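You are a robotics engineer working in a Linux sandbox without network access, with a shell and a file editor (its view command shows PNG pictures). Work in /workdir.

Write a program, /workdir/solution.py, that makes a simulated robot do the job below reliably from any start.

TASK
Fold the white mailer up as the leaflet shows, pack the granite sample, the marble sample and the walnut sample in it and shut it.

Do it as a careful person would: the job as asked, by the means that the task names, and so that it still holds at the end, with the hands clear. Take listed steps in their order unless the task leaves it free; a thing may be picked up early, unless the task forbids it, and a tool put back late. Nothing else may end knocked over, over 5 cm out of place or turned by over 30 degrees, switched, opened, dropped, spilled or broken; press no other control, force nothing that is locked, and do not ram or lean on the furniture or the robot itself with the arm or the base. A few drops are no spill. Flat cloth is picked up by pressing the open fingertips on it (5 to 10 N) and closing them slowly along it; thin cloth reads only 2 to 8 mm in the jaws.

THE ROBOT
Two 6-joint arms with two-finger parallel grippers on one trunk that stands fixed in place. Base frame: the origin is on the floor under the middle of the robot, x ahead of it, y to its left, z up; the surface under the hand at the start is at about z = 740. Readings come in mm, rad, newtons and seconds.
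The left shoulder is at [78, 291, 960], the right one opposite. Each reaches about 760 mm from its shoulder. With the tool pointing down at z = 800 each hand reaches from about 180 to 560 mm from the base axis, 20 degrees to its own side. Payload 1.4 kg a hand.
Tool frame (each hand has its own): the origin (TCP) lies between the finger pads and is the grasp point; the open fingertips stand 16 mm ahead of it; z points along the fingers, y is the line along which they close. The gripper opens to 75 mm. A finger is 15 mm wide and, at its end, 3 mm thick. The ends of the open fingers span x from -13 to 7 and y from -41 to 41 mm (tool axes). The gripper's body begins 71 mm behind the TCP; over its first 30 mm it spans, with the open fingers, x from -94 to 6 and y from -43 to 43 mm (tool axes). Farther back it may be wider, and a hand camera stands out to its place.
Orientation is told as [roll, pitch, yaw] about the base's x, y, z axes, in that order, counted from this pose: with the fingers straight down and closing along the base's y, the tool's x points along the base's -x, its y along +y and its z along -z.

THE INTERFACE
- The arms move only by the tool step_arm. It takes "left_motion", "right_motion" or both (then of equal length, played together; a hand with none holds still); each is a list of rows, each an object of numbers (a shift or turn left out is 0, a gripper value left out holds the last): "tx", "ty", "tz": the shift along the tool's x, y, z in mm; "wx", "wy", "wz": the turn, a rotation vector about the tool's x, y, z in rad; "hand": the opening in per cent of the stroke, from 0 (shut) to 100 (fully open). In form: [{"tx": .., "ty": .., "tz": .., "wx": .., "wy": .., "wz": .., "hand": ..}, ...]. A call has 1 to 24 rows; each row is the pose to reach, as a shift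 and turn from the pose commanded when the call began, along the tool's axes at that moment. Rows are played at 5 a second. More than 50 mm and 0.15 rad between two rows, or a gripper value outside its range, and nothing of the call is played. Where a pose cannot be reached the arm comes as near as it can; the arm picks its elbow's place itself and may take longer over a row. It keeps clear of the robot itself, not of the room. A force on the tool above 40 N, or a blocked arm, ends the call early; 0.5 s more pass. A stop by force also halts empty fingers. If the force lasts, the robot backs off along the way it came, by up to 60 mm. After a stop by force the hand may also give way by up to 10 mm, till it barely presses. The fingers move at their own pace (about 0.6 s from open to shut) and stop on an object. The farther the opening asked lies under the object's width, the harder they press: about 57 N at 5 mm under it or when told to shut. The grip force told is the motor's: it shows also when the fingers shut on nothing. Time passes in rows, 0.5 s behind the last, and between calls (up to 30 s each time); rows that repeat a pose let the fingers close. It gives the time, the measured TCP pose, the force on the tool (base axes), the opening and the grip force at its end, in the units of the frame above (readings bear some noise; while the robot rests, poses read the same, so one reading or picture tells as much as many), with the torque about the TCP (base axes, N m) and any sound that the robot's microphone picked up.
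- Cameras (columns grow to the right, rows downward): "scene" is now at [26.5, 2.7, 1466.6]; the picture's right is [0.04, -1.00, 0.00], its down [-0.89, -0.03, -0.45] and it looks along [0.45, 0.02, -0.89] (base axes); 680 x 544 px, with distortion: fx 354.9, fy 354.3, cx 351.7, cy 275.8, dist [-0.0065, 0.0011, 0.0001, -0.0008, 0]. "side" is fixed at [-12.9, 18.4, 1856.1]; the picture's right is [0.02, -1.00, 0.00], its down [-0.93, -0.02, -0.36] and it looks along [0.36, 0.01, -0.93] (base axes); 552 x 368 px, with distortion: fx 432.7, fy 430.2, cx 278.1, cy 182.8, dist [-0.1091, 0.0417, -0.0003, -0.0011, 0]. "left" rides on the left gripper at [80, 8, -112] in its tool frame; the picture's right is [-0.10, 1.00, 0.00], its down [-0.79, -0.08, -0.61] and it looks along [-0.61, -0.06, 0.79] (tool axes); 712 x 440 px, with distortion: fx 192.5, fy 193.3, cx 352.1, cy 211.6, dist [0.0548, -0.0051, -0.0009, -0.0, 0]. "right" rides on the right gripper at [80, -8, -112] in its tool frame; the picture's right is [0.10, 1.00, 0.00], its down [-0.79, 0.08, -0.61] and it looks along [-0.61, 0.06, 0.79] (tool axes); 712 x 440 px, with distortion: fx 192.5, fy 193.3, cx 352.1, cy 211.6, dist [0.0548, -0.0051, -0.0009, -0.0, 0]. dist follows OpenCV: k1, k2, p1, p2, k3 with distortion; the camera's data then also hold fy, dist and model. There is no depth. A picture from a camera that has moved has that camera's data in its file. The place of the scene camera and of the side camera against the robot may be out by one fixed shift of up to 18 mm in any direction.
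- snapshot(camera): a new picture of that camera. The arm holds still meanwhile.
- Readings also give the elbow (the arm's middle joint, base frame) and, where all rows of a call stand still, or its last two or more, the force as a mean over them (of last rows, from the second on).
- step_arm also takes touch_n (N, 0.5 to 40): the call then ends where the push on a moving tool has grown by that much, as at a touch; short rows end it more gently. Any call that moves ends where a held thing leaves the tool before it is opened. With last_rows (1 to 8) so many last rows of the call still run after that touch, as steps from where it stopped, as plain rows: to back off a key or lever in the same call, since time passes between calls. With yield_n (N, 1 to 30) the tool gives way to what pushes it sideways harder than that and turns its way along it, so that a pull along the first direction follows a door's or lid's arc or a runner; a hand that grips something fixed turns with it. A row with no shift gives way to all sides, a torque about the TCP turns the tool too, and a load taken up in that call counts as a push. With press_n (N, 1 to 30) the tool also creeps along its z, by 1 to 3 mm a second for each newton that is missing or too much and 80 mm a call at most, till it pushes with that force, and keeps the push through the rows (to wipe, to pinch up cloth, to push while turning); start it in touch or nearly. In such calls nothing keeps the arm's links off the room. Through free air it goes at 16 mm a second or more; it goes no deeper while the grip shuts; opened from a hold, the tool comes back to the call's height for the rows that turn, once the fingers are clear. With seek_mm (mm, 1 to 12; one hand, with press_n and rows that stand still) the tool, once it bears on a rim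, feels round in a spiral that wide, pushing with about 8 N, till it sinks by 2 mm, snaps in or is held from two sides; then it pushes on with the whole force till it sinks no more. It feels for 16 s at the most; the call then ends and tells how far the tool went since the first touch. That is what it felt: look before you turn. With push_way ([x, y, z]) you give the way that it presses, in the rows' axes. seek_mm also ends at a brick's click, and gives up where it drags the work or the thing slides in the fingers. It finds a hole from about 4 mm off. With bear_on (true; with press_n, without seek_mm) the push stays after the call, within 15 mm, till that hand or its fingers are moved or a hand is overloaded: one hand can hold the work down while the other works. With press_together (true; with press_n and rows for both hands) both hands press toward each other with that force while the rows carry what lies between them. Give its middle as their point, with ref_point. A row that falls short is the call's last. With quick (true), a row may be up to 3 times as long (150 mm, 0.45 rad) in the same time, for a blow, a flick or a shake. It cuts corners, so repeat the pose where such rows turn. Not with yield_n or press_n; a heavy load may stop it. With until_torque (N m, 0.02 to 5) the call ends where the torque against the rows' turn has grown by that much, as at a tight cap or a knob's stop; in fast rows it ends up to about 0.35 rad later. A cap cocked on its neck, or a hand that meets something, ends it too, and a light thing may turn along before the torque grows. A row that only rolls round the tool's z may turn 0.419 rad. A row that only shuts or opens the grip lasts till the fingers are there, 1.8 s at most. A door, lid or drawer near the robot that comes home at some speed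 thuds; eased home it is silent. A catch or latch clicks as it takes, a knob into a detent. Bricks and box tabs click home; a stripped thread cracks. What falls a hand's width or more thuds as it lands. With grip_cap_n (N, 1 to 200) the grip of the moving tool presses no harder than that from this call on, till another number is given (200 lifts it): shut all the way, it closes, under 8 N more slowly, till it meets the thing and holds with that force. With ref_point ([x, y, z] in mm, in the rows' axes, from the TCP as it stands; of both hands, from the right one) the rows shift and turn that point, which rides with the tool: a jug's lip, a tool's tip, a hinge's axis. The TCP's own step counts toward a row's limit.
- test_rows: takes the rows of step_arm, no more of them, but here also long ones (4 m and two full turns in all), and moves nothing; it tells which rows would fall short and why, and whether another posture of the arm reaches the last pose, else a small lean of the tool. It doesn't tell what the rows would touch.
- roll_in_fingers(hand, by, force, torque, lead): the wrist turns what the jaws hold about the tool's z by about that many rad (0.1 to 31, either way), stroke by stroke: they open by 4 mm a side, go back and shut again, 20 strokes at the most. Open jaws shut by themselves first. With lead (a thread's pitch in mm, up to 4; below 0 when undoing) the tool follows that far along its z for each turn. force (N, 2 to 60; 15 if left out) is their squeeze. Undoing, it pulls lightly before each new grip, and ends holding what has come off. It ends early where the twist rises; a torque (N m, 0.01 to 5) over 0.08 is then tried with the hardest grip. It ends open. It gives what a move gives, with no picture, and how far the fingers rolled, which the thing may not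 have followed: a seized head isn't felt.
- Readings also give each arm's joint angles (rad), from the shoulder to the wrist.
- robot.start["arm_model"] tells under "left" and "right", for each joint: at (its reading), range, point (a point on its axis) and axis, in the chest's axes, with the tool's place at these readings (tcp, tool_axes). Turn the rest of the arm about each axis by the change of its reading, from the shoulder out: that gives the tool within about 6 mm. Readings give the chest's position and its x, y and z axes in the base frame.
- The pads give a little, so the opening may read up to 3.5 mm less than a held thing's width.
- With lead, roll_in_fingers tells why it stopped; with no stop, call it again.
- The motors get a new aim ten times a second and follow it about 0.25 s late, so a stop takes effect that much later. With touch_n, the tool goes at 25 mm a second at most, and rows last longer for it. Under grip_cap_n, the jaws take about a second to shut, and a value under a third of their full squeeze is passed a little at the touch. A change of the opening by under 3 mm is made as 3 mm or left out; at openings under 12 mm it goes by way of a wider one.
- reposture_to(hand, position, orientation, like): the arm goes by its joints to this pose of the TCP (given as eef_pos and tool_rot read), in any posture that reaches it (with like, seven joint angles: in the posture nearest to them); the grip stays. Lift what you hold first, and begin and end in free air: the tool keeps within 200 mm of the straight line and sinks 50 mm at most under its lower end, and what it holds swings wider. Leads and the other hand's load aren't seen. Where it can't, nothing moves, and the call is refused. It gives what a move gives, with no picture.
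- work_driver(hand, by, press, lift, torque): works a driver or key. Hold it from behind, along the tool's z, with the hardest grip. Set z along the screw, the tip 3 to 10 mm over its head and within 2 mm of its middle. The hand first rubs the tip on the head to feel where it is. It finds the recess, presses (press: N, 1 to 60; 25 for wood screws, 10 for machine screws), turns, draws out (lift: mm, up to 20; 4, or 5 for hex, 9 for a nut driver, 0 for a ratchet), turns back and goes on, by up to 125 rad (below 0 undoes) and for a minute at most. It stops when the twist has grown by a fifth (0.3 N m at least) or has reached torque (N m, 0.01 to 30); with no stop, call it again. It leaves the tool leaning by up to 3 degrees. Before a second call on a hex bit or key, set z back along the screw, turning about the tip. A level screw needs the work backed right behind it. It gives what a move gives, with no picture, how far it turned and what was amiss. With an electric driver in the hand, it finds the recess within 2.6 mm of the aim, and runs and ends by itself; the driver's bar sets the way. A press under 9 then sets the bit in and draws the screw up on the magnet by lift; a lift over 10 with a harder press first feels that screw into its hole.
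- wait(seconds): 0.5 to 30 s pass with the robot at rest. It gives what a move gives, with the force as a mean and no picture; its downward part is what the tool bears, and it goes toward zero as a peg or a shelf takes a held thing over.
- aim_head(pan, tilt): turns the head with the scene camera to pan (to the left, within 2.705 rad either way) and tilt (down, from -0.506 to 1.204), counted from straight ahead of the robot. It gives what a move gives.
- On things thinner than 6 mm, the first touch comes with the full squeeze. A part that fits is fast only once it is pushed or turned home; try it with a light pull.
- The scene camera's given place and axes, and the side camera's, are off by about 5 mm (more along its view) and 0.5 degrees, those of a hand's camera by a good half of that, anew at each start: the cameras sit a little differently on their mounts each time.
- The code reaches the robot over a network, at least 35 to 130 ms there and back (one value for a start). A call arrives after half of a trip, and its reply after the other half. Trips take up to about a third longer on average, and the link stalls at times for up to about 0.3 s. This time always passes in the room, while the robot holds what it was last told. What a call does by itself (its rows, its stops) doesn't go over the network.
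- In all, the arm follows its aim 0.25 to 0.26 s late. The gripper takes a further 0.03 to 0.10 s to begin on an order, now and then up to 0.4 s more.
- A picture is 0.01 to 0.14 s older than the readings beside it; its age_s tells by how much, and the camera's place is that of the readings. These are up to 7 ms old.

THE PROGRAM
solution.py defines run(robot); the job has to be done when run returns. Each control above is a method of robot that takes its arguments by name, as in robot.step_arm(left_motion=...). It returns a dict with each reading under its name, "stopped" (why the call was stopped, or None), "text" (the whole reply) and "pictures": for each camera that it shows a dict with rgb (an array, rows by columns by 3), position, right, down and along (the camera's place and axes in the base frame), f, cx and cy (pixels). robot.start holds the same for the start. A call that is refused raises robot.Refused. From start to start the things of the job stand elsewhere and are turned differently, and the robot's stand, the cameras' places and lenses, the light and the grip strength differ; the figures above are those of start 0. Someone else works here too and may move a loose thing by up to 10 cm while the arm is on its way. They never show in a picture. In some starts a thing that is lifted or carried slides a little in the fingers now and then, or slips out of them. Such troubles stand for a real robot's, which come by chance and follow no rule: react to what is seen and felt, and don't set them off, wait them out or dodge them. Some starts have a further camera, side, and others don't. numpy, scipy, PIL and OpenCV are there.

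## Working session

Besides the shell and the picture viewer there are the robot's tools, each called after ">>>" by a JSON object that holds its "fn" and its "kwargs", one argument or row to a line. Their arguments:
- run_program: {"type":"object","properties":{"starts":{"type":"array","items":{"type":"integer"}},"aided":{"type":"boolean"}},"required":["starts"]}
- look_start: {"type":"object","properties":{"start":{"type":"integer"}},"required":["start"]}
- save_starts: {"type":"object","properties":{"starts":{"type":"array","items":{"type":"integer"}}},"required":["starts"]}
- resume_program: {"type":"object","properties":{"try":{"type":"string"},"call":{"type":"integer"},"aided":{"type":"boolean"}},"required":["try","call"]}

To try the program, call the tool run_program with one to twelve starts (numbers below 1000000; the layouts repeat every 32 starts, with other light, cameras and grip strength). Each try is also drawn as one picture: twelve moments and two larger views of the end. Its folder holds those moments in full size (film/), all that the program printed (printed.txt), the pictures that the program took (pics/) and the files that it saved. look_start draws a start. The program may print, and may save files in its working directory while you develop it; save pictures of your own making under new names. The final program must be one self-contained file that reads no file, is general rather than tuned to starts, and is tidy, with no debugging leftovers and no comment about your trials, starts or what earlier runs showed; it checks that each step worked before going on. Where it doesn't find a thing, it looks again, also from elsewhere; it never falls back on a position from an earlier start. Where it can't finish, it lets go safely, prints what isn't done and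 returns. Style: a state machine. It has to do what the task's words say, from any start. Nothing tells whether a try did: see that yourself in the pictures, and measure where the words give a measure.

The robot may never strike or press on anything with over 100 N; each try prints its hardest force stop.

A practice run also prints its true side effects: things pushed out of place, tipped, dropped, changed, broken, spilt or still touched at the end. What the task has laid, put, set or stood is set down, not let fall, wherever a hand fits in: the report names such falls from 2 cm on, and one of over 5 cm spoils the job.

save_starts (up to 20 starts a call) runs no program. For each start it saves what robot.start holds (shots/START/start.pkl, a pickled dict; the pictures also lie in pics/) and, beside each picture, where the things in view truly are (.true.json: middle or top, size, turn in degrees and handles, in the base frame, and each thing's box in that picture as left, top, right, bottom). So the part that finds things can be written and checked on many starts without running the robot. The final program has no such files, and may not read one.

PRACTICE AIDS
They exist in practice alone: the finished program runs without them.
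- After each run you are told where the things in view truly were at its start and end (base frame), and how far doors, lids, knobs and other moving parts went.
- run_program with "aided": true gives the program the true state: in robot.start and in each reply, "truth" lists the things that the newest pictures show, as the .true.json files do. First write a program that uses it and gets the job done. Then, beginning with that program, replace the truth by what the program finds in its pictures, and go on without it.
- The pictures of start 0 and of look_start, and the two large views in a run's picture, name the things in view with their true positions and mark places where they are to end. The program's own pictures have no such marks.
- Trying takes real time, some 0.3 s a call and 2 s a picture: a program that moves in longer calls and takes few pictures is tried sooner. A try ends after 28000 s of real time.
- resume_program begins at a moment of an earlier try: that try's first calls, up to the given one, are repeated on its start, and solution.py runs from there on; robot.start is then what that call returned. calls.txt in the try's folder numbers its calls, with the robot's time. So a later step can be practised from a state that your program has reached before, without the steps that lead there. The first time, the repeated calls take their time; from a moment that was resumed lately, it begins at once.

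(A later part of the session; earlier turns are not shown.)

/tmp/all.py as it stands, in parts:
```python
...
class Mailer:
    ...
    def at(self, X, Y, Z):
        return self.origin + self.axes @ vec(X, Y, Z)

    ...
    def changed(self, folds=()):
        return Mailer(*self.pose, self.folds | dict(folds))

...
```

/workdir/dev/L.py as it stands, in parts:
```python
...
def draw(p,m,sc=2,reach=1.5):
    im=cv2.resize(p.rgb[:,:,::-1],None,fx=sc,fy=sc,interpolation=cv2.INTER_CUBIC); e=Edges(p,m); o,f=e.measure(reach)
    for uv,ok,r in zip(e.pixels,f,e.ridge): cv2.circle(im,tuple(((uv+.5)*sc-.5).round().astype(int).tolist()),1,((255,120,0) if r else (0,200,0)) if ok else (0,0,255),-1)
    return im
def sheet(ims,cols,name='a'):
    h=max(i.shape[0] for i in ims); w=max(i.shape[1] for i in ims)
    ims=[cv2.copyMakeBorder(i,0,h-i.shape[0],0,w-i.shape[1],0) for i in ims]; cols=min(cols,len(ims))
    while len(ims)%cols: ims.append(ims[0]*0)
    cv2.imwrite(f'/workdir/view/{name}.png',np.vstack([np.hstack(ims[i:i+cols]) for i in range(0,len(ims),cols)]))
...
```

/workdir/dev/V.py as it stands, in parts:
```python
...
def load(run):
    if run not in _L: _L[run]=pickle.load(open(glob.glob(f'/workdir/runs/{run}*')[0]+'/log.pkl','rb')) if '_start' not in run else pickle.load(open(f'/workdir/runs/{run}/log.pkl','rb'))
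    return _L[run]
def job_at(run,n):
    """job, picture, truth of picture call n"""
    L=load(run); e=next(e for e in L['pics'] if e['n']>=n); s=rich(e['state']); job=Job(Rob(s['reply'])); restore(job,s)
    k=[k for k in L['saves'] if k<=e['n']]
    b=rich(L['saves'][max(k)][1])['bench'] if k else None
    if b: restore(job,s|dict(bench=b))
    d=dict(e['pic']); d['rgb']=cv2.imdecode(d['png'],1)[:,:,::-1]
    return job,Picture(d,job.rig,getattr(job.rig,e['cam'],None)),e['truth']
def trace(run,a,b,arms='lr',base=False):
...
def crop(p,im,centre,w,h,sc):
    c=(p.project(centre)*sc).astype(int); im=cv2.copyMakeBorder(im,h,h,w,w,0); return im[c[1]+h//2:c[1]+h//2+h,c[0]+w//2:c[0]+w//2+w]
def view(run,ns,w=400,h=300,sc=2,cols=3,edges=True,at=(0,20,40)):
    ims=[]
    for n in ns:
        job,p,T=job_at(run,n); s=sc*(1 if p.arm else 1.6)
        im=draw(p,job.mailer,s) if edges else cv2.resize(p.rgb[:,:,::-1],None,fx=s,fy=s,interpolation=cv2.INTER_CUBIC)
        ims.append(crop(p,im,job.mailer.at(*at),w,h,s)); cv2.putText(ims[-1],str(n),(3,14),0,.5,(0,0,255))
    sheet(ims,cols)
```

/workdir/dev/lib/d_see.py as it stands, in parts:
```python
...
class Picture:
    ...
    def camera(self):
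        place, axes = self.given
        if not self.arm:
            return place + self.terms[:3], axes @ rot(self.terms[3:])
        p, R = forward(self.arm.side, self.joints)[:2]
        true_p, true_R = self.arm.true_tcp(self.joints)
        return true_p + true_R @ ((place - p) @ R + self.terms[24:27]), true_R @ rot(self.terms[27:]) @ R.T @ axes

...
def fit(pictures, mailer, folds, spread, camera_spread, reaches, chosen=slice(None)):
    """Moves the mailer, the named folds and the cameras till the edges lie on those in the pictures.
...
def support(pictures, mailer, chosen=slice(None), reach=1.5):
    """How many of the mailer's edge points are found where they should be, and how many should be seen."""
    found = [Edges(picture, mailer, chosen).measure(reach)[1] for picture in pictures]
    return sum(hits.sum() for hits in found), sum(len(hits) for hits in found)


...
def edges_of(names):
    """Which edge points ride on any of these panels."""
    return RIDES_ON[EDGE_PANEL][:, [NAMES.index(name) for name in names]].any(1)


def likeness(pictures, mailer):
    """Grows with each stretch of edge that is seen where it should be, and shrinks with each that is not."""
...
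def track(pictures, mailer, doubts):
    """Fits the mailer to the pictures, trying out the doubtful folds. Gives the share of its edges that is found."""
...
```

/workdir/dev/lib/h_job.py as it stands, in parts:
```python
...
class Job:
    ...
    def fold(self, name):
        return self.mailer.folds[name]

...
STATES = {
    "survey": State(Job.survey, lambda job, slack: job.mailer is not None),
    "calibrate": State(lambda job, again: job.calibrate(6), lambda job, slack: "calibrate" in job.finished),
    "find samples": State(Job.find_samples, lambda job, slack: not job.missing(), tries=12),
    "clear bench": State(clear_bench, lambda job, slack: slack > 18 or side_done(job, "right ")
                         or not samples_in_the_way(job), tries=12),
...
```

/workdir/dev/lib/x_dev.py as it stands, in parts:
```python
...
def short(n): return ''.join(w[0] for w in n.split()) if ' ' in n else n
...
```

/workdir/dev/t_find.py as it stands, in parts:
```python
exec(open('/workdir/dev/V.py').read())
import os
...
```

```bash
cd /workdir; cat dev/V.py; sed -n '/^76[0-9]/,$p' runs/064_start10/calls.txt | cut -c1-200 | head -70
```

```text
# helpers for looking at dev logs
exec(open('/workdir/dev/L.py').read())
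src=open('/workdir/dev/lib/x_dev.py').read(); exec(src[src.index('def plain'):src.index('def _picture')])
np.set_printoptions(precision=1,suppress=True,linewidth=200)
_L={}
def load(run):
    if run not in _L: _L[run]=pickle.load(open(glob.glob(f'/workdir/runs/{run}*')[0]+'/log.pkl','rb')) if '_start' not in run else pickle.load(open(f'/workdir/runs/{run}/log.pkl','rb'))
    return _L[run]
def job_at(run,n):
    """job, picture, truth of picture call n"""
    L=load(run); e=next(e for e in L['pics'] if e['n']>=n); s=rich(e['state']); job=Job(Rob(s['reply'])); restore(job,s)
    k=[k for k in L['saves'] if k<=e['n']]
    b=rich(L['saves'][max(k)][1])['bench'] if k else None
    if b: restore(job,s|dict(bench=b))
    d=dict(e['pic']); d['rgb']=cv2.imdecode(d['png'],1)[:,:,::-1]
    return job,Picture(d,job.rig,getattr(job.rig,e['cam'],None)),e['truth']
def trace(run,a,b,arms='lr',base=False):
    L=load(run)
    for t in L['trace']:
        if a<=t[1][0]<=b:
            n,k,r,aims=rich(t); job=job_at(run,max([e['n'] for e in L['pics'] if e['n']<=n] or [n]))[0]; job.rig.take(r); out=f'{n}'
            nxt=[rich(u)[3] for u in L['trace'] if u[1][0]>n][:1] or [aims]
            for h,(aim,trim) in zip(job.hands,nxt[0]):
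                if h.arm.name[0] in arms:
                    A,o=(np.eye(3),vec(0,0,740)) if base else (h.axes,job.mailer.origin)
                    out+=f' {h.arm.name[0]} aim{(aim.p-o)@A} at{(h.arm.pose().p-o)@A} F{(h.arm.force@A).round().astype(int)} g{h.arm.gap:.0f}'
            print(out)
def crop(p,im,centre,w,h,sc):
    c=(p.project(centre)*sc).astype(int); im=cv2.copyMakeBorder(im,h,h,w,w,0); return im[c[1]+h//2:c[1]+h//2+h,c[0]+w//2:c[0]+w//2+w]
def view(run,ns,w=400,h=300,sc=2,cols=3,edges=True,at=(0,20,40)):
    ims=[]
    for n in ns:
        job,p,T=job_at(run,n); s=sc*(1 if p.arm else 1.6)
        im=draw(p,job.mailer,s) if edges else cv2.resize(p.rgb[:,:,::-1],None,fx=s,fy=s,interpolation=cv2.INTER_CUBIC)
        ims.append(crop(p,im,job.mailer.at(*at),w,h,s)); cv2.putText(ims[-1],str(n),(3,14),0,.5,(0,0,255))
    sheet(ims,cols)
760 1328.1 s step_arm
761 1330.1 s step_arm
762 1332.3 s step_arm
763 1332.4 s snapshot
764 1332.5 s snapshot
765 1332.5 s snapshot
766 1337.7 s step_arm
767 1337.7 s snapshot
768 1339.0 s step_arm
769 1339.8 s step_arm
770 1341.8 s step_arm
771 1341.9 s snapshot
772 1342.0 s snapshot
773 1346.9 s step_arm
774 1349.0 s step_arm
775 1353.2 s step_arm
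776 1357.8 s wait
777 1359.9 s step_arm
778 1363.9 s step_arm
779 1364.0 s snapshot
780 1364.1 s snapshot
781 1370.1 s step_arm
782 1371.7 s step_arm
783 1373.1 s step_arm
784 1374.7 s step_arm
785 1376.2 s step_arm
786 1377.8 s step_arm
787 1379.3 s step_arm
788 1380.9 s step_arm
789 1382.4 s step_arm
790 1384.0 s step_arm
791 1385.4 s step_arm
792 1387.2 s step_arm
793 1388.8 s step_arm
794 1390.3 s step_arm
795 1391.8 s step_arm
796 1392.8 s step_arm
797 1393.6 s step_arm
798 1395.0 s step_arm
799 1395.8 s step_arm
800 1399.2 s step_arm
801 1404.8 s wait
802 1408.4 s step_arm
803 1411.4 s step_arm
804 1414.0 s step_arm
805 1416.9 s step_arm
806 1417.7 s reposture_to
807 1418.5 s reposture_to
808 1418.5 s snapshot
809 1418.7 s snapshot
810 1418.8 s snapshot
811 1423.3 s step_arm
812 1423.3 s snapshot
813 1424.6 s step_arm
814 1425.4 s step_arm
815 1427.4 s step_arm
816 1427.5 s snapshot
817 1427.6 s snapshot
818 1431.7 s step_arm
819 1431.9 s snapshot
820 1432.0 s snapshot
821 1437.7 s step_arm
822 1441.1 s step_arm
823 1446.7 s wait
824 1450.3 s step_arm
825 1453.3 s step_arm
826 1455.9 s step_arm
827 1458.7 s step_arm
828 1458.8 s snapshot
829 1458.9 s snapshot
```

```bash
cd /workdir/dev; python3 -c "
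exec(open('V.py').read())
trace('064_start10',778,805,'r')
view('064_start10',[779,780,808,809,810,828],edges=False,at=(0,0,80))
"; grep -n "shut lid" -A6 ../runs/064_start{21,13,2,12,14}/log.txt | grep '!' | cut -c1-200
```

```text
778 r aim[  8.1 -31.3 203.9] at[  8.2 -32.4 203.1] F[-4  4  2] g54
781 r aim[ -3.9 -42.7  85. ] at[ -3.9 -42.7  85. ] F[-1 -2  1] g31
782 r aim[ -3.9 -42.7  85. ] at[ -4.  -42.7  85. ] F[-1 -1  1] g31
783 r aim[ -3.5 -42.6  84.2] at[ -3.5 -42.6  84.2] F[-1 -1  0] g31
784 r aim[ -3.5 -42.6  84.2] at[ -3.6 -42.6  84.3] F[ 0 -2  1] g31
785 r aim[ -3.5 -43.2  84.5] at[ -3.5 -43.2  84.5] F[ 0 -1  1] g31
786 r aim[ -3.5 -43.2  84.5] at[ -3.5 -43.1  84.6] F[-1 -1  2] g31
787 r aim[ -3.1 -43.1  83.9] at[ -3.1 -43.1  83.9] F[-1  0  0] g31
788 r aim[ -3.1 -43.1  83.9] at[ -3.2 -43.1  84. ] F[-1 -1  0] g31
789 r aim[ -2.8 -42.7  85.1] at[ -2.8 -42.7  85.1] F[-1 -2  0] g31
790 r aim[ -2.8 -42.7  85.1] at[ -2.9 -42.7  85.1] F[-1 -2  2] g31
791 r aim[ -2.6 -42.7  84.6] at[ -2.6 -42.7  84.6] F[-1 -1  0] g31
792 r aim[ -2.6 -42.7  84.6] at[ -2.8 -42.7  84.7] F[ 0 -2  0] g31
793 r aim[ -2.6 -42.5  84.3] at[ -2.6 -42.5  84.3] F[-2 -2  1] g31
794 r aim[ -2.6 -42.5  84.3] at[ -2.8 -42.5  84.4] F[ 0 -1  1] g31
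795 r aim[ -2.3 -42.6  83.3] at[ -2.3 -42.6  83.3] F[ 0 -2  0] g31
796 r aim[ -2.5 -42.9  83.3] at[ -2.5 -42.9  83.3] F[ 0 -1  0] g30
797 r aim[ -2.3 -42.6  83.3] at[ -2.4 -42.6  83.2] F[ 2 -2  1] g30
798 r aim[ -2.3 -42.6  83.3] at[ -2.5 -42.6  83.3] F[ 1 -2  1] g30
799 r aim[ -8.8 -43.9  85. ] at[ -2.4 -41.6  84.3] F[ 5 -6  2] g30
800 r aim[ -8.9 -65.2  52. ] at[ -3.7 -72.1  46. ] F[-1  1 12] g61
801 r aim[ -8.9 -65.2  52. ] at[ -3.7 -72.1  45.9] F[-2  1 12] g61
802 r aim[ -8.8 -29.5 128.6] at[ -8.7 -30.1 126.7] F[ 0  0 -2] g60
803 r aim[235.8 -55.7 130. ] at[237.  -55.6 131.8] F[ 1  5 -1] g0
804 r aim[235.8 -55.7 130. ] at[237.  -55.7 131.8] F[0 3 0] g0
805 r aim[235.8 -55.7 130. ] at[237.1 -55.8 131.7] F[ 1  2 -1] g0
../runs/064_start21/log.txt-82-[646]    ! step_arm ['stopped in row 24 (right hand): the held thing left the tool; the commanded pose is now the measured one']
../runs/064_start12/log.txt-92-[667]    ! step_arm ['stopped in row 24 (right hand): the held thing left the tool; the commanded pose is now the measured one']
```

View /workdir/view/a.png

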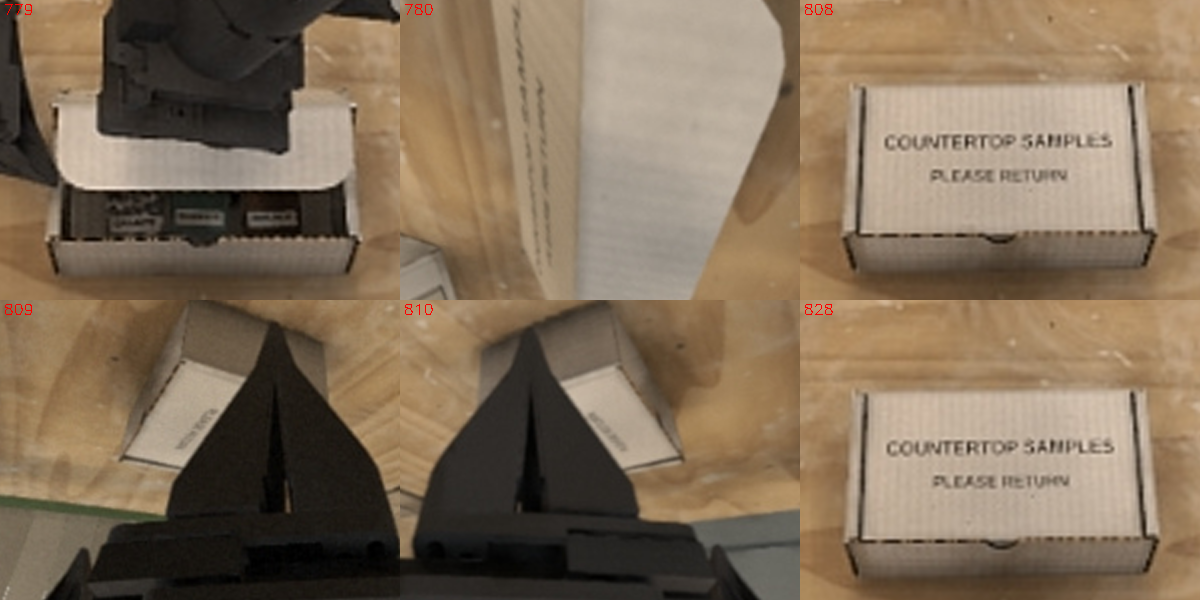

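```bash
cd /workdir/dev; cat lib/d_see.py
```

```text
# ---------------------------------------------------------------- pictures

HEAD_SPREAD = vec(12, 12, 12, 0.01, 0.01, 0.01)


class Picture:
    """A picture, with its camera where the calibration puts it."""

    def __init__(self, data, rig, arm=None):
        self.rgb, self.arm = np.ascontiguousarray(data["rgb"]), arm
        self.focus, self.centre = vec(data["f"], data.get("fy", data["f"])), vec(data["cx"], data["cy"])
        self.lens = vec(*data.get("dist", [0.0] * 5))
        self.given = vec(*data["position"]), vec(data["right"], data["down"], data["along"]).T
        self.terms, self.spread = (arm.terms, ARM_SPREAD) if arm else (rig.head_terms, HEAD_SPREAD)
        self.joints, self.strain = (arm.joints, np.linalg.norm(arm.aim.push)) if arm else (None, 0.0)
        spheres = [[part[:-3] if other is arm else part for part in other.spheres()] for other in rig.arms]
        self.spheres = [np.concatenate(parts) for parts in zip(*spheres)]
        self.logs = cv2.GaussianBlur(np.log(self.rgb.astype(np.float32) + 8), (0, 0), 0.7)
        self.white, self.bright = 1.3 * self.logs[..., 2] - self.logs[..., 0], self.logs[..., 2]
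        self.place, self.axes = self.camera()

    def camera(self):
        place, axes = self.given
        if not self.arm:
            return place + self.terms[:3], axes @ rot(self.terms[3:])
        p, R = forward(self.arm.side, self.joints)[:2]
        true_p, true_R = self.arm.true_tcp(self.joints)
        return true_p + true_R @ ((place - p) @ R + self.terms[24:27]), true_R @ rot(self.terms[27:]) @ R.T @ axes

    def project(self, points):
        d = (points - self.place) @ self.axes
        depth = np.maximum(d[..., 2], 1)
        x, y = d[..., 0] / depth, d[..., 1] / depth
        k1, k2, p1, p2, k3 = self.lens
        r2 = np.minimum(x * x + y * y, 6)
        grow = 1 + r2 * (k1 + r2 * (k2 + r2 * k3))
        bent = np.stack([x * grow + 2 * p1 * x * y + p2 * (r2 + 2 * x * x),
                         y * grow + p1 * (r2 + 2 * y * y) + 2 * p2 * x * y], -1)
        return bent * self.focus + self.centre

    def framed(self, points):
        pixels = self.project(points)
        inside = (pixels > 3).all(-1) & (pixels < vec(*self.rgb.shape[1::-1]) - 4).all(-1)
        return inside & ((points - self.place) @ self.axes[:, 2] > 30)

    def shows(self, points):
        """Which points are in the picture and not behind an arm or the robot's platform."""
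        rays = points - self.place
        lengths = np.linalg.norm(rays, axis=-1, keepdims=True)
        centres, radii = self.spheres[0] - self.place, self.spheres[1]
        along = rays / lengths @ centres.T
        behind = ((centres ** 2).sum(1) - along ** 2 < radii ** 2) & (along > 0) & (along < lengths)
        at_platform = self.place[2] + rays[..., 2] * max(168 - self.place[0], 0) / np.maximum(rays[..., 0], 1)
        return self.framed(points) & ~behind.any(-1) & (points[..., 0] > 168) & (at_platform > 856 * (self.place[0] < 168))

    def look_up(self, image, pixels):
        return map_coordinates(image, [pixels[..., 1], pixels[..., 0]], order=1, mode="nearest")

    def from_above(self, image, points):
        """An image resampled at a grid of base-frame points."""
        pixels = self.project(points).astype(np.float32)
        return cv2.remap(image, pixels[..., 0], pixels[..., 1], cv2.INTER_LINEAR, borderMode=cv2.BORDER_REPLICATE)

    def across(self, points, outward, along):
        """For edge points: their pixels, the edge's normal there, and the pixels gained along it for each mm moved."""
        pixels = self.project(points)
        slopes = np.stack([self.project(points + 0.1 * axis) - pixels for axis in np.eye(3)], -1) * 10
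        way = np.einsum("nij,nj->ni", slopes, along)
        normals = way[:, ::-1] * [1, -1] / (np.linalg.norm(way, axis=1, keepdims=True) + 1e-9)
        gains = np.einsum("ni,nij->nj", normals, slopes)
        signs = np.sign((gains * outward).sum(1))[:, None]
        return pixels, normals * signs, gains * signs


def card_depth(frames, eye, points):
    """For each panel and point: how far along the way from the eye to that point the panel lies (1 at the point)."""
    turns, shifts = frames
    eyes = np.einsum("kij,ki->kj", turns, eye - shifts)
    rays = (points - eye) @ turns
    depth = (1.5 - eyes[:, 2:]) / np.where(np.abs(rays[..., 2]) < 1e-6, 1e-6, rays[..., 2])
    met = panel_at(eyes[:, None] + depth[..., None] * rays) == np.arange(len(NAMES))[:, None]
    return np.where(met & (depth > 0), depth, np.inf)


class Edges:
    """The mailer's edges that a picture should show: card against the bench, or against card that lies behind it."""

    def __init__(self, picture, mailer, chosen=slice(None)):
        self.picture, self.frames = picture, mailer.frames()
        panels, cut, eye = EDGE_PANEL[chosen], EDGE_CUT[chosen], picture.place
        turns = self.frames[0][panels]
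        middle = np.einsum("nij,nj->ni", turns, EDGE_PLACE[chosen]) + self.frames[1][panels]
        out, up = np.einsum("nij,nj->ni", turns, EDGE_OUT[chosen]), turns[:, :, 2]
        along, distance = np.cross(up, out), np.linalg.norm(middle - eye, axis=1)
        ray, pixel = (middle - eye) / distance[:, None], distance / picture.focus[0]
        aside = np.cross(ray, along)
        aside *= (np.sign((aside * out).sum(1)) / (np.linalg.norm(aside, axis=1) + 1e-9))[:, None]
        facing, band = -(ray * up).sum(1), -3 * (ray * out).sum(1) / pixel

        depth = card_depth(self.frames, eye, middle)
        depth[panels, np.arange(len(panels))] = np.inf
        probe = aside * (1.5 + 1.6 * pixel)[:, None]
        inner, outer = (card_depth(self.frames, eye, middle + way * probe).min(0) for way in (-1, 1))
        clear = (np.minimum(depth.min(0), outer + 0.02) > 1 - 1.5 / distance) & picture.shows(middle)
        ridge = cut & (band > 0.5) & (np.isfinite(outer) | (np.abs(facing) < 0.2))
        step = ~ridge & np.isfinite(inner) & (np.abs(facing) > 0.2) & (outer > 1 + 12 / distance)
        rim = np.where(cut[:, None], up * np.sign(facing)[:, None], aside) * 1.5

        keep = clear & (step | ridge)
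        self.panels, self.ridge, self.band = panels[keep], ridge[keep], band[keep]
        self.on_bench, self.shaded = ~np.isfinite(outer[keep]), np.abs(up[keep, 2]) < 0.8
        self.points = (middle + rim * step[:, None])[keep]
        self.pixels, self.normals, self.gains = picture.across(self.points, aside[keep], along[keep])

    def responses(self, reach):
        """Offsets (pixels) across the edges, and how much like its edge the picture looks at each."""
        offsets = np.arange(-reach, reach + 0.01, 0.5)
        pixels = self.pixels[:, None] + offsets[:, None] * self.normals[:, None]
        apart = (self.normals * np.where(self.ridge, self.band / 2 + 1.4, 1.2)[:, None])[:, None]
        picture, ways = self.picture, pixels + apart * vec(-1, 0, 1)[:, None, None, None]
        inner, middle, outer = picture.look_up(picture.bright, ways)
        whiter = np.subtract(*picture.look_up(picture.white, ways[::2])) * self.on_bench[:, None]
        contrast = np.abs(inner - outer)
        step = np.maximum(whiter, 0.6 * contrast * (self.shaded | ~self.on_bench)[:, None])
        return offsets, np.where(self.ridge[:, None], (inner + outer) / 2 - middle - 0.3 * contrast, step)

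    def measure(self, reach):
        """How far (pixels) each edge lies from where it should, and whether it was found."""
        offsets, found = self.responses(reach + 0.5)
        peaks = (found[:, 1:-1] >= found[:, :-2]) & (found[:, 1:-1] > found[:, 2:])
        worth = np.minimum(found, 0.22 + 0.15 * found)[:, 1:-1] * peaks * np.exp(-0.4 * (offsets[1:-1] / reach) ** 2)
        best, rows = worth.argmax(1) + 1, np.arange(len(found))
        before, top, after = (found[rows, best + k] for k in (-1, 0, 1))
        finer = 0.25 * (before - after) / np.minimum(before - 2 * top + after, -1e-6)
        return offsets[best] + np.clip(finer, -0.5, 0.5), (worth.max(1, initial=0) > 0) & (top > 0.06)

    def slopes(self, mailer, folds):
        """Pixels gained across each edge for the mailer's pose and folds, and for the camera's place and turn."""
        turns, shifts = self.frames
        columns = [self.gains[:, 0], self.gains[:, 1],
                   np.radians(np.cross(self.points - mailer.origin, self.gains)[:, 2])]
        for k in map(NAMES.index, folds):
            lever = np.cross(self.points - turns[k] @ CREASES[k] - shifts[k], self.gains)
            columns.append(np.radians(lever @ turns[k] @ CREASE_AXES[k]) * RIDES_ON[self.panels, k])
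        camera = np.hstack([self.gains, np.cross(self.points - self.picture.place, self.gains)])
        return np.array(columns).T, -camera


def fit(pictures, mailer, folds, spread, camera_spread, reaches, chosen=slice(None)):
    """Moves the mailer, the named folds and the cameras till the edges lie on those in the pictures.

    The spreads tell how far each may be off. Gives the fit's information matrix."""
    size = 3 + len(folds)
    prior = np.diag(np.concatenate([spread, np.ravel(camera_spread)]) ** -2.0)
    moved = np.zeros(len(prior))
    for reach in reaches:
        rows, offsets = [], []
        for n, picture in enumerate(pictures):
            edges = Edges(picture, mailer, chosen)
            offset, found = edges.measure(reach)
            row = np.zeros((len(found), len(prior)))
            row[:, :size], row[:, size + 6 * n:size + 6 * n + 6] = edges.slopes(mailer, folds)
            rows.append(row[found])
            offsets.append(offset[found])
        rows, offsets, change = np.vstack(rows), np.concatenate(offsets), np.zeros(len(prior))
        for k in range(6):
            width = max(0.6, reach / (2 + k))
            weights = 1 / (1 + ((offsets - rows @ change) / width) ** 2) ** 2 / max(1, width) ** 2
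            information = rows.T @ (rows * weights[:, None]) + prior
            change = np.linalg.solve(information, rows.T @ (weights * offsets) - prior @ moved)
        moved += change
        mailer.pose += change[:3]
        for name, degrees in zip(folds, change[3:size]):
            mailer.folds[name] += degrees
        for picture, own in zip(pictures, change[size:].reshape(-1, 6)):
            picture.place, picture.axes = picture.place + own[:3], rot(own[3:]) @ picture.axes
    return information


def support(pictures, mailer, chosen=slice(None), reach=1.5):
    """How many of the mailer's edge points are found where they should be, and how many should be seen."""
    found = [Edges(picture, mailer, chosen).measure(reach)[1] for picture in pictures]
    return sum(hits.sum() for hits in found), sum(len(hits) for hits in found)


def table_grid(xs, ys, z=TABLE):
    return np.stack([*np.meshgrid(xs, ys, indexing="ij"), np.full((len(xs), len(ys)), z)], -1)


def search_mailer(picture, mailer, yaws):
    """Mailers, folded like this one, that best match the white shape in a picture from the head; the best first."""
    xs, ys, half = np.arange(-150, 1100, 5.0), np.arange(-750, 750, 5.0), 76
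    grid = table_grid(xs, ys)
    white = picture.from_above(cv2.GaussianBlur(picture.white, (0, 0), 0.7), grid)
    seen = picture.shows(grid).astype(np.float32)
    slopes = [cv2.Sobel(white, cv2.CV_32F, *order, scale=0.25) for order in ((0, 1), (1, 0))]
    scale = cv2.erode(seen, np.ones((3, 3))) / (np.hypot(*slopes) + 0.12)
    slopes, matches = [slope * scale for slope in slopes], []
    around = np.arange(-half, half + 1) * 5.0
    for yaw in yaws:
        tried = Mailer(*mailer.pose[:2], yaw, mailer.folds)
        patch = table_grid(around + tried.pose[0], around + tried.pose[1]).reshape(-1, 3)
        shape = np.isfinite(card_depth(tried.frames(), picture.place, patch).min(0)).reshape(2 * half + 1, -1)
        shape = cv2.GaussianBlur(shape.astype(np.float32), (0, 0), 0.9)
        score = sum(cv2.matchTemplate(slope, cv2.Sobel(shape, cv2.CV_32F, *order), cv2.TM_CCORR)
                    for slope, order in zip(slopes, ((0, 1), (1, 0))))
        i, j = np.unravel_index(score.argmax(), score.shape)
        matches.append((score[i, j], Mailer(xs[i + half], ys[j + half], yaw, mailer.folds)))
    return [match for _, match in sorted(matches, key=lambda pair: -pair[0])]


def edges_of(names):
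    """Which edge points ride on any of these panels."""
    return RIDES_ON[EDGE_PANEL][:, [NAMES.index(name) for name in names]].any(1)


def likeness(pictures, mailer):
    """Grows with each stretch of edge that is seen where it should be, and shrinks with each that is not."""
    total = 0.0
    for picture in pictures:
        edges = Edges(picture, mailer)
        crowd = np.maximum(1 - cdist(edges.pixels, edges.pixels, "sqeuclidean") / 12, 0).sum(1)
        total += (np.clip((edges.responses(1.0)[1].max(1) - 0.07) / 0.1, -0.7, 1) / crowd).sum()
    return total


def doubt(name, low, high):
    """The two ends of the range in which a crease may stand."""
    return {name: low}, {name: high}


def scan(pictures, mailer, low, high):
    """The folds between low and high that suit the pictures best, unless the present ones suit them better."""
    sweep = 0.0
    for name in low:
        k = NAMES.index(name)
        radii = np.linalg.norm(np.cross(EDGE_PLACE[edges_of([name])] - CREASES[k], CREASE_AXES[k]), axis=1)
        sweep += radii.max() * math.radians(abs(high[name] - low[name]))
    tries = [{name: low[name] + (high[name] - low[name]) * t for name in low}
             for t in np.linspace(0, 1, int(sweep / 3.2) + 2)] + [{name: mailer.folds[name] for name in low}]
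    return max(tries, key=lambda folds: likeness(pictures, mailer.changed(folds))
               - max(abs(folds[name] - mailer.folds[name]) for name in folds) / 30)


def track(pictures, mailer, doubts):
    """Fits the mailer to the pictures, trying out the doubtful folds. Gives the share of its edges that is found."""
    unsure = [name for low, _ in doubts for name in low]
    for picture in pictures:
        picture.place, picture.axes = picture.camera()
    camera_spread = np.outer([1 + picture.strain / 4 for picture in pictures], [1, 1, 1, 0.003, 0.003, 0.003])
    fit(pictures, mailer, [], [10, 10, 3], camera_spread, (7, 5, 3, 2), ~edges_of(unsure))
    for _ in range(2 if len(doubts) > 1 else 1):
        for low, high in doubts:
            mailer.folds.update(scan(pictures, mailer, low, high))
        spread = [2, 2, 1] + [8 if name in unsure else 4 for name in NAMES[1:]]
        fit(pictures, mailer, NAMES[1:], spread, camera_spread, (4, 3, 2, 1.5))
    found, expected = support(pictures, mailer)
    return found / max(expected, 40)


# ---------------------------------------------------------------- calibration

class Calibration:
    """Finds the errors of the arms and cameras from pictures of the flat blank."""

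    def __init__(self):
        self.sightings = []

    def add(self, picture, blank):
        """Takes in a picture, if the blank's edges are well found in it."""
        known = sum(other.terms is picture.terms for other, *_ in self.sightings)
        tries = [np.zeros(3)] + [way * axis for axis in np.eye(3) * 0.05 for way in (-1, 1)] * (known < 3)
        for nudge in tries:
            picture.place, picture.axes = picture.camera()
            picture.axes = picture.axes @ rot(nudge)
            reaches = (24, 16) * (known < 3) + (10, 6, 4, 2.5, 2, 2)
            information = fit([picture], blank.changed(), [], [1e-3] * 3, [15] * 3 + [0.07] * 3, reaches)
            found, expected = support([picture], blank)
            if found > max(60, 0.7 * expected):
                noise = np.linalg.inv(information[3:, 3:]) + np.diag([0.5 ** 2] * 3 + [0.002 ** 2] * 3)
                seen = blank.local(picture.place), blank.axes.T @ picture.axes
                sighting = picture, blank, seen, np.linalg.cholesky(np.linalg.inv(noise)).T
                self.sightings.append((*sighting, self.slopes(*sighting)))
                self.solve()
                return True
        return False

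    def forget(self, blank):
        """Drops the pictures of a blank that did not lie still."""
        for picture, *_ in self.sightings:
            picture.terms[:] = 0
        self.sightings = [sighting for sighting in self.sightings if sighting[1] is not blank]
        if self.sightings:
            self.solve()

    @staticmethod
    def misfit(picture, blank, seen, weights):
        place, axes = picture.camera()
        return weights @ np.concatenate([place - blank.at(*seen[0]), rotvec(axes @ (blank.axes @ seen[1]).T)])

    def slopes(self, picture, blank, *rest):
        """The arrays of unknowns that bear on a sighting, their spreads, and its misfit's slopes for them."""
        now, blocks = self.misfit(picture, blank, *rest), []
        for values, spread in ((picture.terms, picture.spread), (blank.pose, vec(1e3, 1e3, 1e3))):
            columns = []
            for k, step in enumerate(np.minimum(spread / 100, 0.05)):
                values[k] += step
                columns.append((self.misfit(picture, blank, *rest) - now) / step)
                values[k] -= step
            blocks.append((values, spread, np.array(columns).T))
        return blocks

    def solve(self):
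        blocks = {id(values): (values, spread) for *_, own in self.sightings for values, spread, _ in own}
        starts = dict(zip(blocks, np.cumsum([0] + [len(values) for values, _ in blocks.values()])))
        spread = np.concatenate([spread for _, spread in blocks.values()])
        for k in range(4):
            normal = np.eye(len(spread))
            pull = np.concatenate([values for values, _ in blocks.values()]) / spread * (spread < 1e3)
            for *sighting, own in self.sightings:
                misfit, row = self.misfit(*sighting), np.zeros((6, len(spread)))
                for values, scale, slopes in own:
                    row[:, starts[id(values)]:starts[id(values)] + len(values)] = slopes * scale
                weight = 1 / (1 + misfit @ misfit / 30) if k else 1
                normal += weight * row.T @ row
                pull += weight * row.T @ misfit
            change = np.linalg.solve(normal, -pull) * spread
            for key, (values, _) in blocks.items():
                values += change[starts[key]:starts[key] + len(values)]
```

```bash
cd /workdir/dev; cat lib/c_box.py; cat L.py | cut -c1-220
```

```text
# ---------------------------------------------------------------- the mailer

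# The mailer's own axes: X along the front wall to the right, Y toward the lid, Z up; the origin is under the floor's
# middle. A panel is (parent, a point of its crease, the way it extends from there, its outline), all of the flat blank.
def mirrored(points, sx=-1, sy=1):
    return [(x * sx, y * sy) for x, y in points]


def both_halves(half):
    return half + mirrored(half)[::-1]


EAR = [(105, 63.5), (108, 63.5), (160, 65), (163.7, 69), (163.7, 106.8), (138.7, 120.6), (105, 123)]
WING = [(97, 127.4), (100.1, 127.6), (114.5, 132.2), (129.2, 144.4), (142, 161.3), (152, 178.4), (152.1, 219.1),
        (97, 238.4)]
PANELS = {
    "floor": (None, (0, 0), (0, 1), both_halves([(108.3, -61.5), (108.3, 61.5)])),
    "front": ("floor", (0, -61.5), (0, -1), both_halves([(105, -61.5), (105, -124.7), (10, -124.8), (7, -118), (2, -115)])),
    "back": ("floor", (0, 61.5), (0, 1), both_halves([(105, 61.5), (105, 124.5)])),
    "lid": ("back", (0, 124.5), (0, 1), both_halves([(98.5, 124.5), (98.5, 244.3)])),
    "tuck": ("lid", (0, 244.3), (0, 1), both_halves([(93, 244.3), (93, 284.8), (86.7, 295.7), (75.5, 301.9)])),
}
for sx, end in ((-1, "left "), (1, "right ")):
    PANELS.update({
        end + "front ear": ("front", (105 * sx, 0), (sx, 0), mirrored(EAR, sx, -1)),
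        end + "back ear": ("back", (105 * sx, 0), (sx, 0), mirrored(EAR, sx)),
        end + "wing": ("lid", (97 * sx, 0), (sx, 0), mirrored(WING, sx)),
        end + "outer": ("floor", (108.3 * sx, 0), (sx, 0),
                        mirrored([(108.3, -62), (171.3, -63), (171.3, 63), (108.3, 62)], sx)),
        end + "top": (end + "outer", (171.3 * sx, 0), (sx, 0),
                      mirrored([(171.3, -61), (178, -59.1), (178, 59.1), (171.3, 61)], sx)),
        end + "inner": (end + "top", (178 * sx, 0), (sx, 0),
                        mirrored([(178, -59.1), (241.3, -56), (241.3, 56), (178, 59.1)], sx)),
    })


NAMES = list(PANELS)
CREASES = np.array([(*PANELS[name][1], 1.5) for name in NAMES])
CREASE_AXES = np.array([(PANELS[name][2][1], -PANELS[name][2][0], 0.0) for name in NAMES])


def rides_on(name, other):
    return name is not None and (name == other or rides_on(PANELS[name][0], other))


RIDES_ON = np.array([[rides_on(name, other) for other in NAMES] for name in NAMES])
PANEL_MAP = np.full((900, 1000), -1, np.int32)
for index, name in enumerate(NAMES):
    corners = np.round((np.array(PANELS[name][3]) + [250, 135]) * 2).astype(np.int32)
    cv2.fillPoly(PANEL_MAP, [corners], index)


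def panel_at(flat):
    """The index of the panel at points of the flat blank, or -1."""
    cells = np.clip((flat[..., :2] + [250, 135]) * 2 + 0.5, 0, [999, 899]).astype(int)
    return PANEL_MAP[cells[..., 1], cells[..., 0]]


def panel_edges(spacing=6.0):
    """Points along all panels' edges: the panel, the place, the outward way, and whether the card is cut there."""
    rows = []
    for index, name in enumerate(NAMES):
        corners = np.array([(x, y, 1.5) for x, y in PANELS[name][3]])
        for a, b in zip(corners, np.roll(corners, -1, 0)):
            count = int(np.linalg.norm(b - a) / spacing - 0.3)
            for k in range(count):
                p, out = a + (b - a) * (k + 0.5) / count, cross(unit(b - a), EZ)
                out = out if panel_at(p - 2 * out) == index else -out
                other = int(panel_at(p + 1.2 * out))
                crease = other >= 0 and (PANELS[name][0] == NAMES[other] or PANELS[NAMES[other]][0] == name)
                if not (abs(p[0]) > 240 and 19 < abs(p[1]) < 46):
                    rows.append((index, p, out, not crease))
    return [np.array(column) for column in zip(*rows)]


EDGE_PANEL, EDGE_PLACE, EDGE_OUT, EDGE_CUT = panel_edges()


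class Mailer:
    """Where the mailer lies (x, y, yaw in degrees) and how far each crease is folded (degrees)."""

    def __init__(self, x, y, yaw, folds=()):
        self.pose = vec(x, y, yaw)
        self.folds = {name: 0.0 for name in NAMES} | dict(folds)

    @property
    def origin(self):
        return vec(*self.pose[:2], TABLE)

    @property
    def axes(self):
        return turn(EZ, self.pose[2])

    def at(self, X, Y, Z):
        return self.origin + self.axes @ vec(X, Y, Z)

    def local(self, p):
        return (p - self.origin) @ self.axes

    def changed(self, folds=()):
        return Mailer(*self.pose, self.folds | dict(folds))

    def frames(self):
        """For each panel, the rotation and shift that take its points from the flat blank to the base frame."""
        turns, shifts = [self.axes], [self.origin]
        for name, crease, axis in list(zip(NAMES, CREASES, CREASE_AXES))[1:]:
            parent, fold = NAMES.index(PANELS[name][0]), turn(axis, self.folds[name])
            turns.append(turns[parent] @ fold)
            shifts.append(turns[parent] @ (crease - fold @ crease) + shifts[parent])
        return np.array(turns), np.array(shifts)

    def points(self, name, flat):
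        """Base-frame places of points (X, Y, Z of the flat blank) on a panel."""
        turns, shifts = self.frames()
        return np.asarray(flat, float) @ turns[NAMES.index(name)].T + shifts[NAMES.index(name)]

    def distance_from(self, other):
        """The farthest that a corner of the floor lies from where the other mailer has it."""
        return max(np.linalg.norm(self.at(X, Y, 0) - other.at(X, Y, 0)) for X in (-108, 108) for Y in (-61, 61))
# load the library for offline work
import glob,pickle,time,json,sys
for f in sorted(glob.glob('/workdir/dev/lib/[a-w]_*.py')): exec(compile(open(f).read(),f,'exec'))
np.set_printoptions(precision=2,suppress=True,linewidth=170)
class Rob:
    def __init__(s,st): s.start=st
def pic_of(rig,e):
    d=dict(e['pic']); d['rgb']=cv2.imdecode(d['png'],1)[:,:,::-1]; rig.take(e['read'])
    return Picture(d,rig,getattr(rig,e['cam'],None))
def draw(p,m,sc=2,reach=1.5):
    im=cv2.resize(p.rgb[:,:,::-1],None,fx=sc,fy=sc,interpolation=cv2.INTER_CUBIC); e=Edges(p,m); o,f=e.measure(reach)
    for uv,ok,r in zip(e.pixels,f,e.ridge): cv2.circle(im,tuple(((uv+.5)*sc-.5).round().astype(int).tolist()),1,((255,120,0) if r else (0,200,0)) if ok else (0,0,255),-1)
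    return im
def sheet(ims,cols,name='a'):
    h=max(i.shape[0] for i in ims); w=max(i.shape[1] for i in ims)
    ims=[cv2.copyMakeBorder(i,0,h-i.shape[0],0,w-i.shape[1],0) for i in ims]; cols=min(cols,len(ims))
    while len(ims)%cols: ims.append(ims[0]*0)
    cv2.imwrite(f'/workdir/view/{name}.png',np.vstack([np.hstack(ims[i:i+cols]) for i in range(0,len(ims),cols)]))
def start(s): return pickle.load(open(f'/workdir/shots/{s}/start.pkl','rb'))
def start_truth(s):
    T=json.load(open(glob.glob(f'/workdir/shots/{s}/pics/*scene.true.json')[0])); T=T if isinstance(T,list) else T.get('things',T)
    return {t['name']:t for t in T}
TN={'front wall':'front','back wall':'back','lid':'lid','tuck flap':'tuck'}
for e in('left ','right '): TN.update({e+'front ear':e+'front ear',e+'back ear':e+'back ear',e+'outer wall':e+'outer',e+'wall top':e+'top',e+'inner wall':e+'inner',e+'lid wing':e+'wing'})
def short(n): return ''.join(w[0] for w in n.split()) if ' ' in n else n
```

```bash
cd /workdir/dev; cat > t_lid.py <<'EOF'
# how does the tracker read the shut lid?
exec(open('/workdir/dev/V.py').read())
import sys
def last_looks(run):
    L=load(run); out=[]
    ns=sorted(L['saves']); 
    for a,b in zip(ns,ns[1:]):
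        if L['saves'][a][0]=='shut lid': out.append([e['n'] for e in L['pics'] if a<e['n']<=b][-3:])
    return out
for run in sys.argv[1:]:
    for ns in last_looks(run):
        job,_,T=job_at(run,ns[0]); ps=[job_at(run,n)[1] for n in ns]; T=job_at(run,ns[-1])[2]
        m=job.mailer.changed(); t=time.time(); share=track(ps,m,STATES['shut lid'].doubts)
        shut=m.changed(dict(lid=90,tuck=88,back=90))
        lk={a:round(likeness(ps,m.changed(dict(lid=a,back=90,tuck=88)))) for a in (50,60,70,75,80,83,86,88,90,92)}
        print(run,ns,f"share {share:.2f} before lid={job.fold('lid'):.0f} -> back={m.folds['back']:.0f} lid={m.folds['lid']:.0f} tuck={m.folds['tuck']:.0f} truth {T['white mailer lid']['now']:.0f}" if 'white mailer lid' in T else T.keys(),lk,f'{time.time()-t:.1f}s')
EOF
python3 t_lid.py 064_start10 064_start21 064_start13 064_start2 064_start12 064_start14 2>&1 | cut -c1-260
```

```text
064_start10 [808, 809, 810] share 0.81 before lid=90 -> back=91 lid=53 tuck=92 truth 92 {50: 152, 60: 120, 70: 106, 75: 123, 80: 121, 83: 135, 86: 160, 88: 161, 90: 159, 92: 158} 1.4s
064_start10 [828, 829, 830] share 0.90 before lid=90 -> back=92 lid=86 tuck=87 truth 92 {50: 152, 60: 124, 70: 108, 75: 126, 80: 128, 83: 135, 86: 165, 88: 164, 90: 161, 92: 159} 1.5s
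064_start21 [657, 658, 659] share 0.77 before lid=90 -> back=93 lid=49 tuck=88 truth 36 {50: 103, 60: 103, 70: 87, 75: 90, 80: 102, 83: 112, 86: 127, 88: 145, 90: 140, 92: 138} 1.4s
064_start13 [716, 717, 718] share 0.85 before lid=90 -> back=93 lid=85 tuck=88 truth 36 {50: 109, 60: 108, 70: 83, 75: 93, 80: 92, 83: 100, 86: 128, 88: 133, 90: 138, 92: 135} 1.4s
064_start2 [638, 639, 640] share 0.86 before lid=90 -> back=93 lid=85 tuck=89 truth 35 {50: 81, 60: 86, 70: 67, 75: 74, 80: 81, 83: 86, 86: 109, 88: 121, 90: 127, 92: 120} 1.5s
064_start12 [678, 679, 680] share 0.84 before lid=90 -> back=95 lid=82 tuck=91 truth 91 {50: 63, 60: 82, 70: 63, 75: 60, 80: 55, 83: 57, 86: 85, 88: 102, 90: 126, 92: 112} 1.5s
064_start14 [687, 688, 689] share 0.85 before lid=90 -> back=92 lid=89 tuck=87 truth 91 {50: 143, 60: 111, 70: 106, 75: 113, 80: 125, 83: 138, 86: 157, 88: 167, 90: 164, 92: 171} 1.5s
```

```bash
cd /workdir/dev; cat > /tmp/t.py <<'EOF'
exec(open('/workdir/dev/V.py').read())
ims=[]
for run,ns in (('064_start10',[808,809,810]),('064_start21',[657,658,659])):
    job,_,T=job_at(run,ns[0]); ps=[job_at(run,n)[1] for n in ns]
    m=job.mailer.changed(); print(m.pose,{short(k):round(v) for k,v in m.folds.items()})
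    cs=np.outer([1,1,1],[1,1,1,.003,.003,.003])
    print(support(ps,m)); m2=m.changed(); fit(ps,m2,[],[10,10,3],cs,(7,5,3,2),~edges_of(['lid'])); print(m2.pose,support(ps,m2),likeness(ps,m2),[round(likeness(ps,m2.changed(dict(lid=a)))) for a in (50,53,56,86,88,90)])
    for p in ps: p.place,p.axes=p.camera()
    fit(ps,m,[],[10,10,3],cs,(7,5,3,2)); print(m.pose,support(ps,m),likeness(ps,m),[round(likeness(ps,m.changed(dict(lid=a)))) for a in (50,53,56,86,88,90)])
    for p in ps:
        s=2.2*(1 if p.arm else 1.6); ims.append(crop(p,draw(p,m,s),m.at(0,0,50),480,400,s))
sheet(ims,3)
EOF
python3 /tmp/t.py
```

```text
[386.1 -10.3 -90. ] {'floor': 0, 'front': 93, 'back': 88, 'lid': 90, 'tuck': 88, 'lfe': 90, 'lbe': 90, 'lw': 91, 'lo': 90, 'lt': 90, 'li': 90, 'rfe': 90, 'rbe': 90, 'rw': 91, 'ro': 90, 'rt': 90, 'ri': 90}
(np.int64(469), 621)
[390.4  -9.2 -89.1] (np.int64(482), 621) 117.65833675392521 [80, 120, 130, 114, 125, 118]
[386.6  -7.1 -89.8] (np.int64(480), 620) 133.22888635476647 [118, 133, 119, 143, 143, 133]
[380.  -18.2 -94.1] {'floor': 0, 'front': 92, 'back': 91, 'lid': 90, 'tuck': 88, 'lfe': 90, 'lbe': 90, 'lw': 91, 'lo': 90, 'lt': 90, 'li': 90, 'rfe': 90, 'rbe': 90, 'rw': 91, 'ro': 90, 'rt': 90, 'ri': 90}
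(np.int64(526), 625)
[380.  -18.7 -94.5] (np.int64(518), 628) 109.3135478568164 [110, 114, 105, 106, 105, 109]
[380.2 -18.1 -94.3] (np.int64(508), 625) 111.42921979224128 [105, 108, 94, 108, 108, 111]
```

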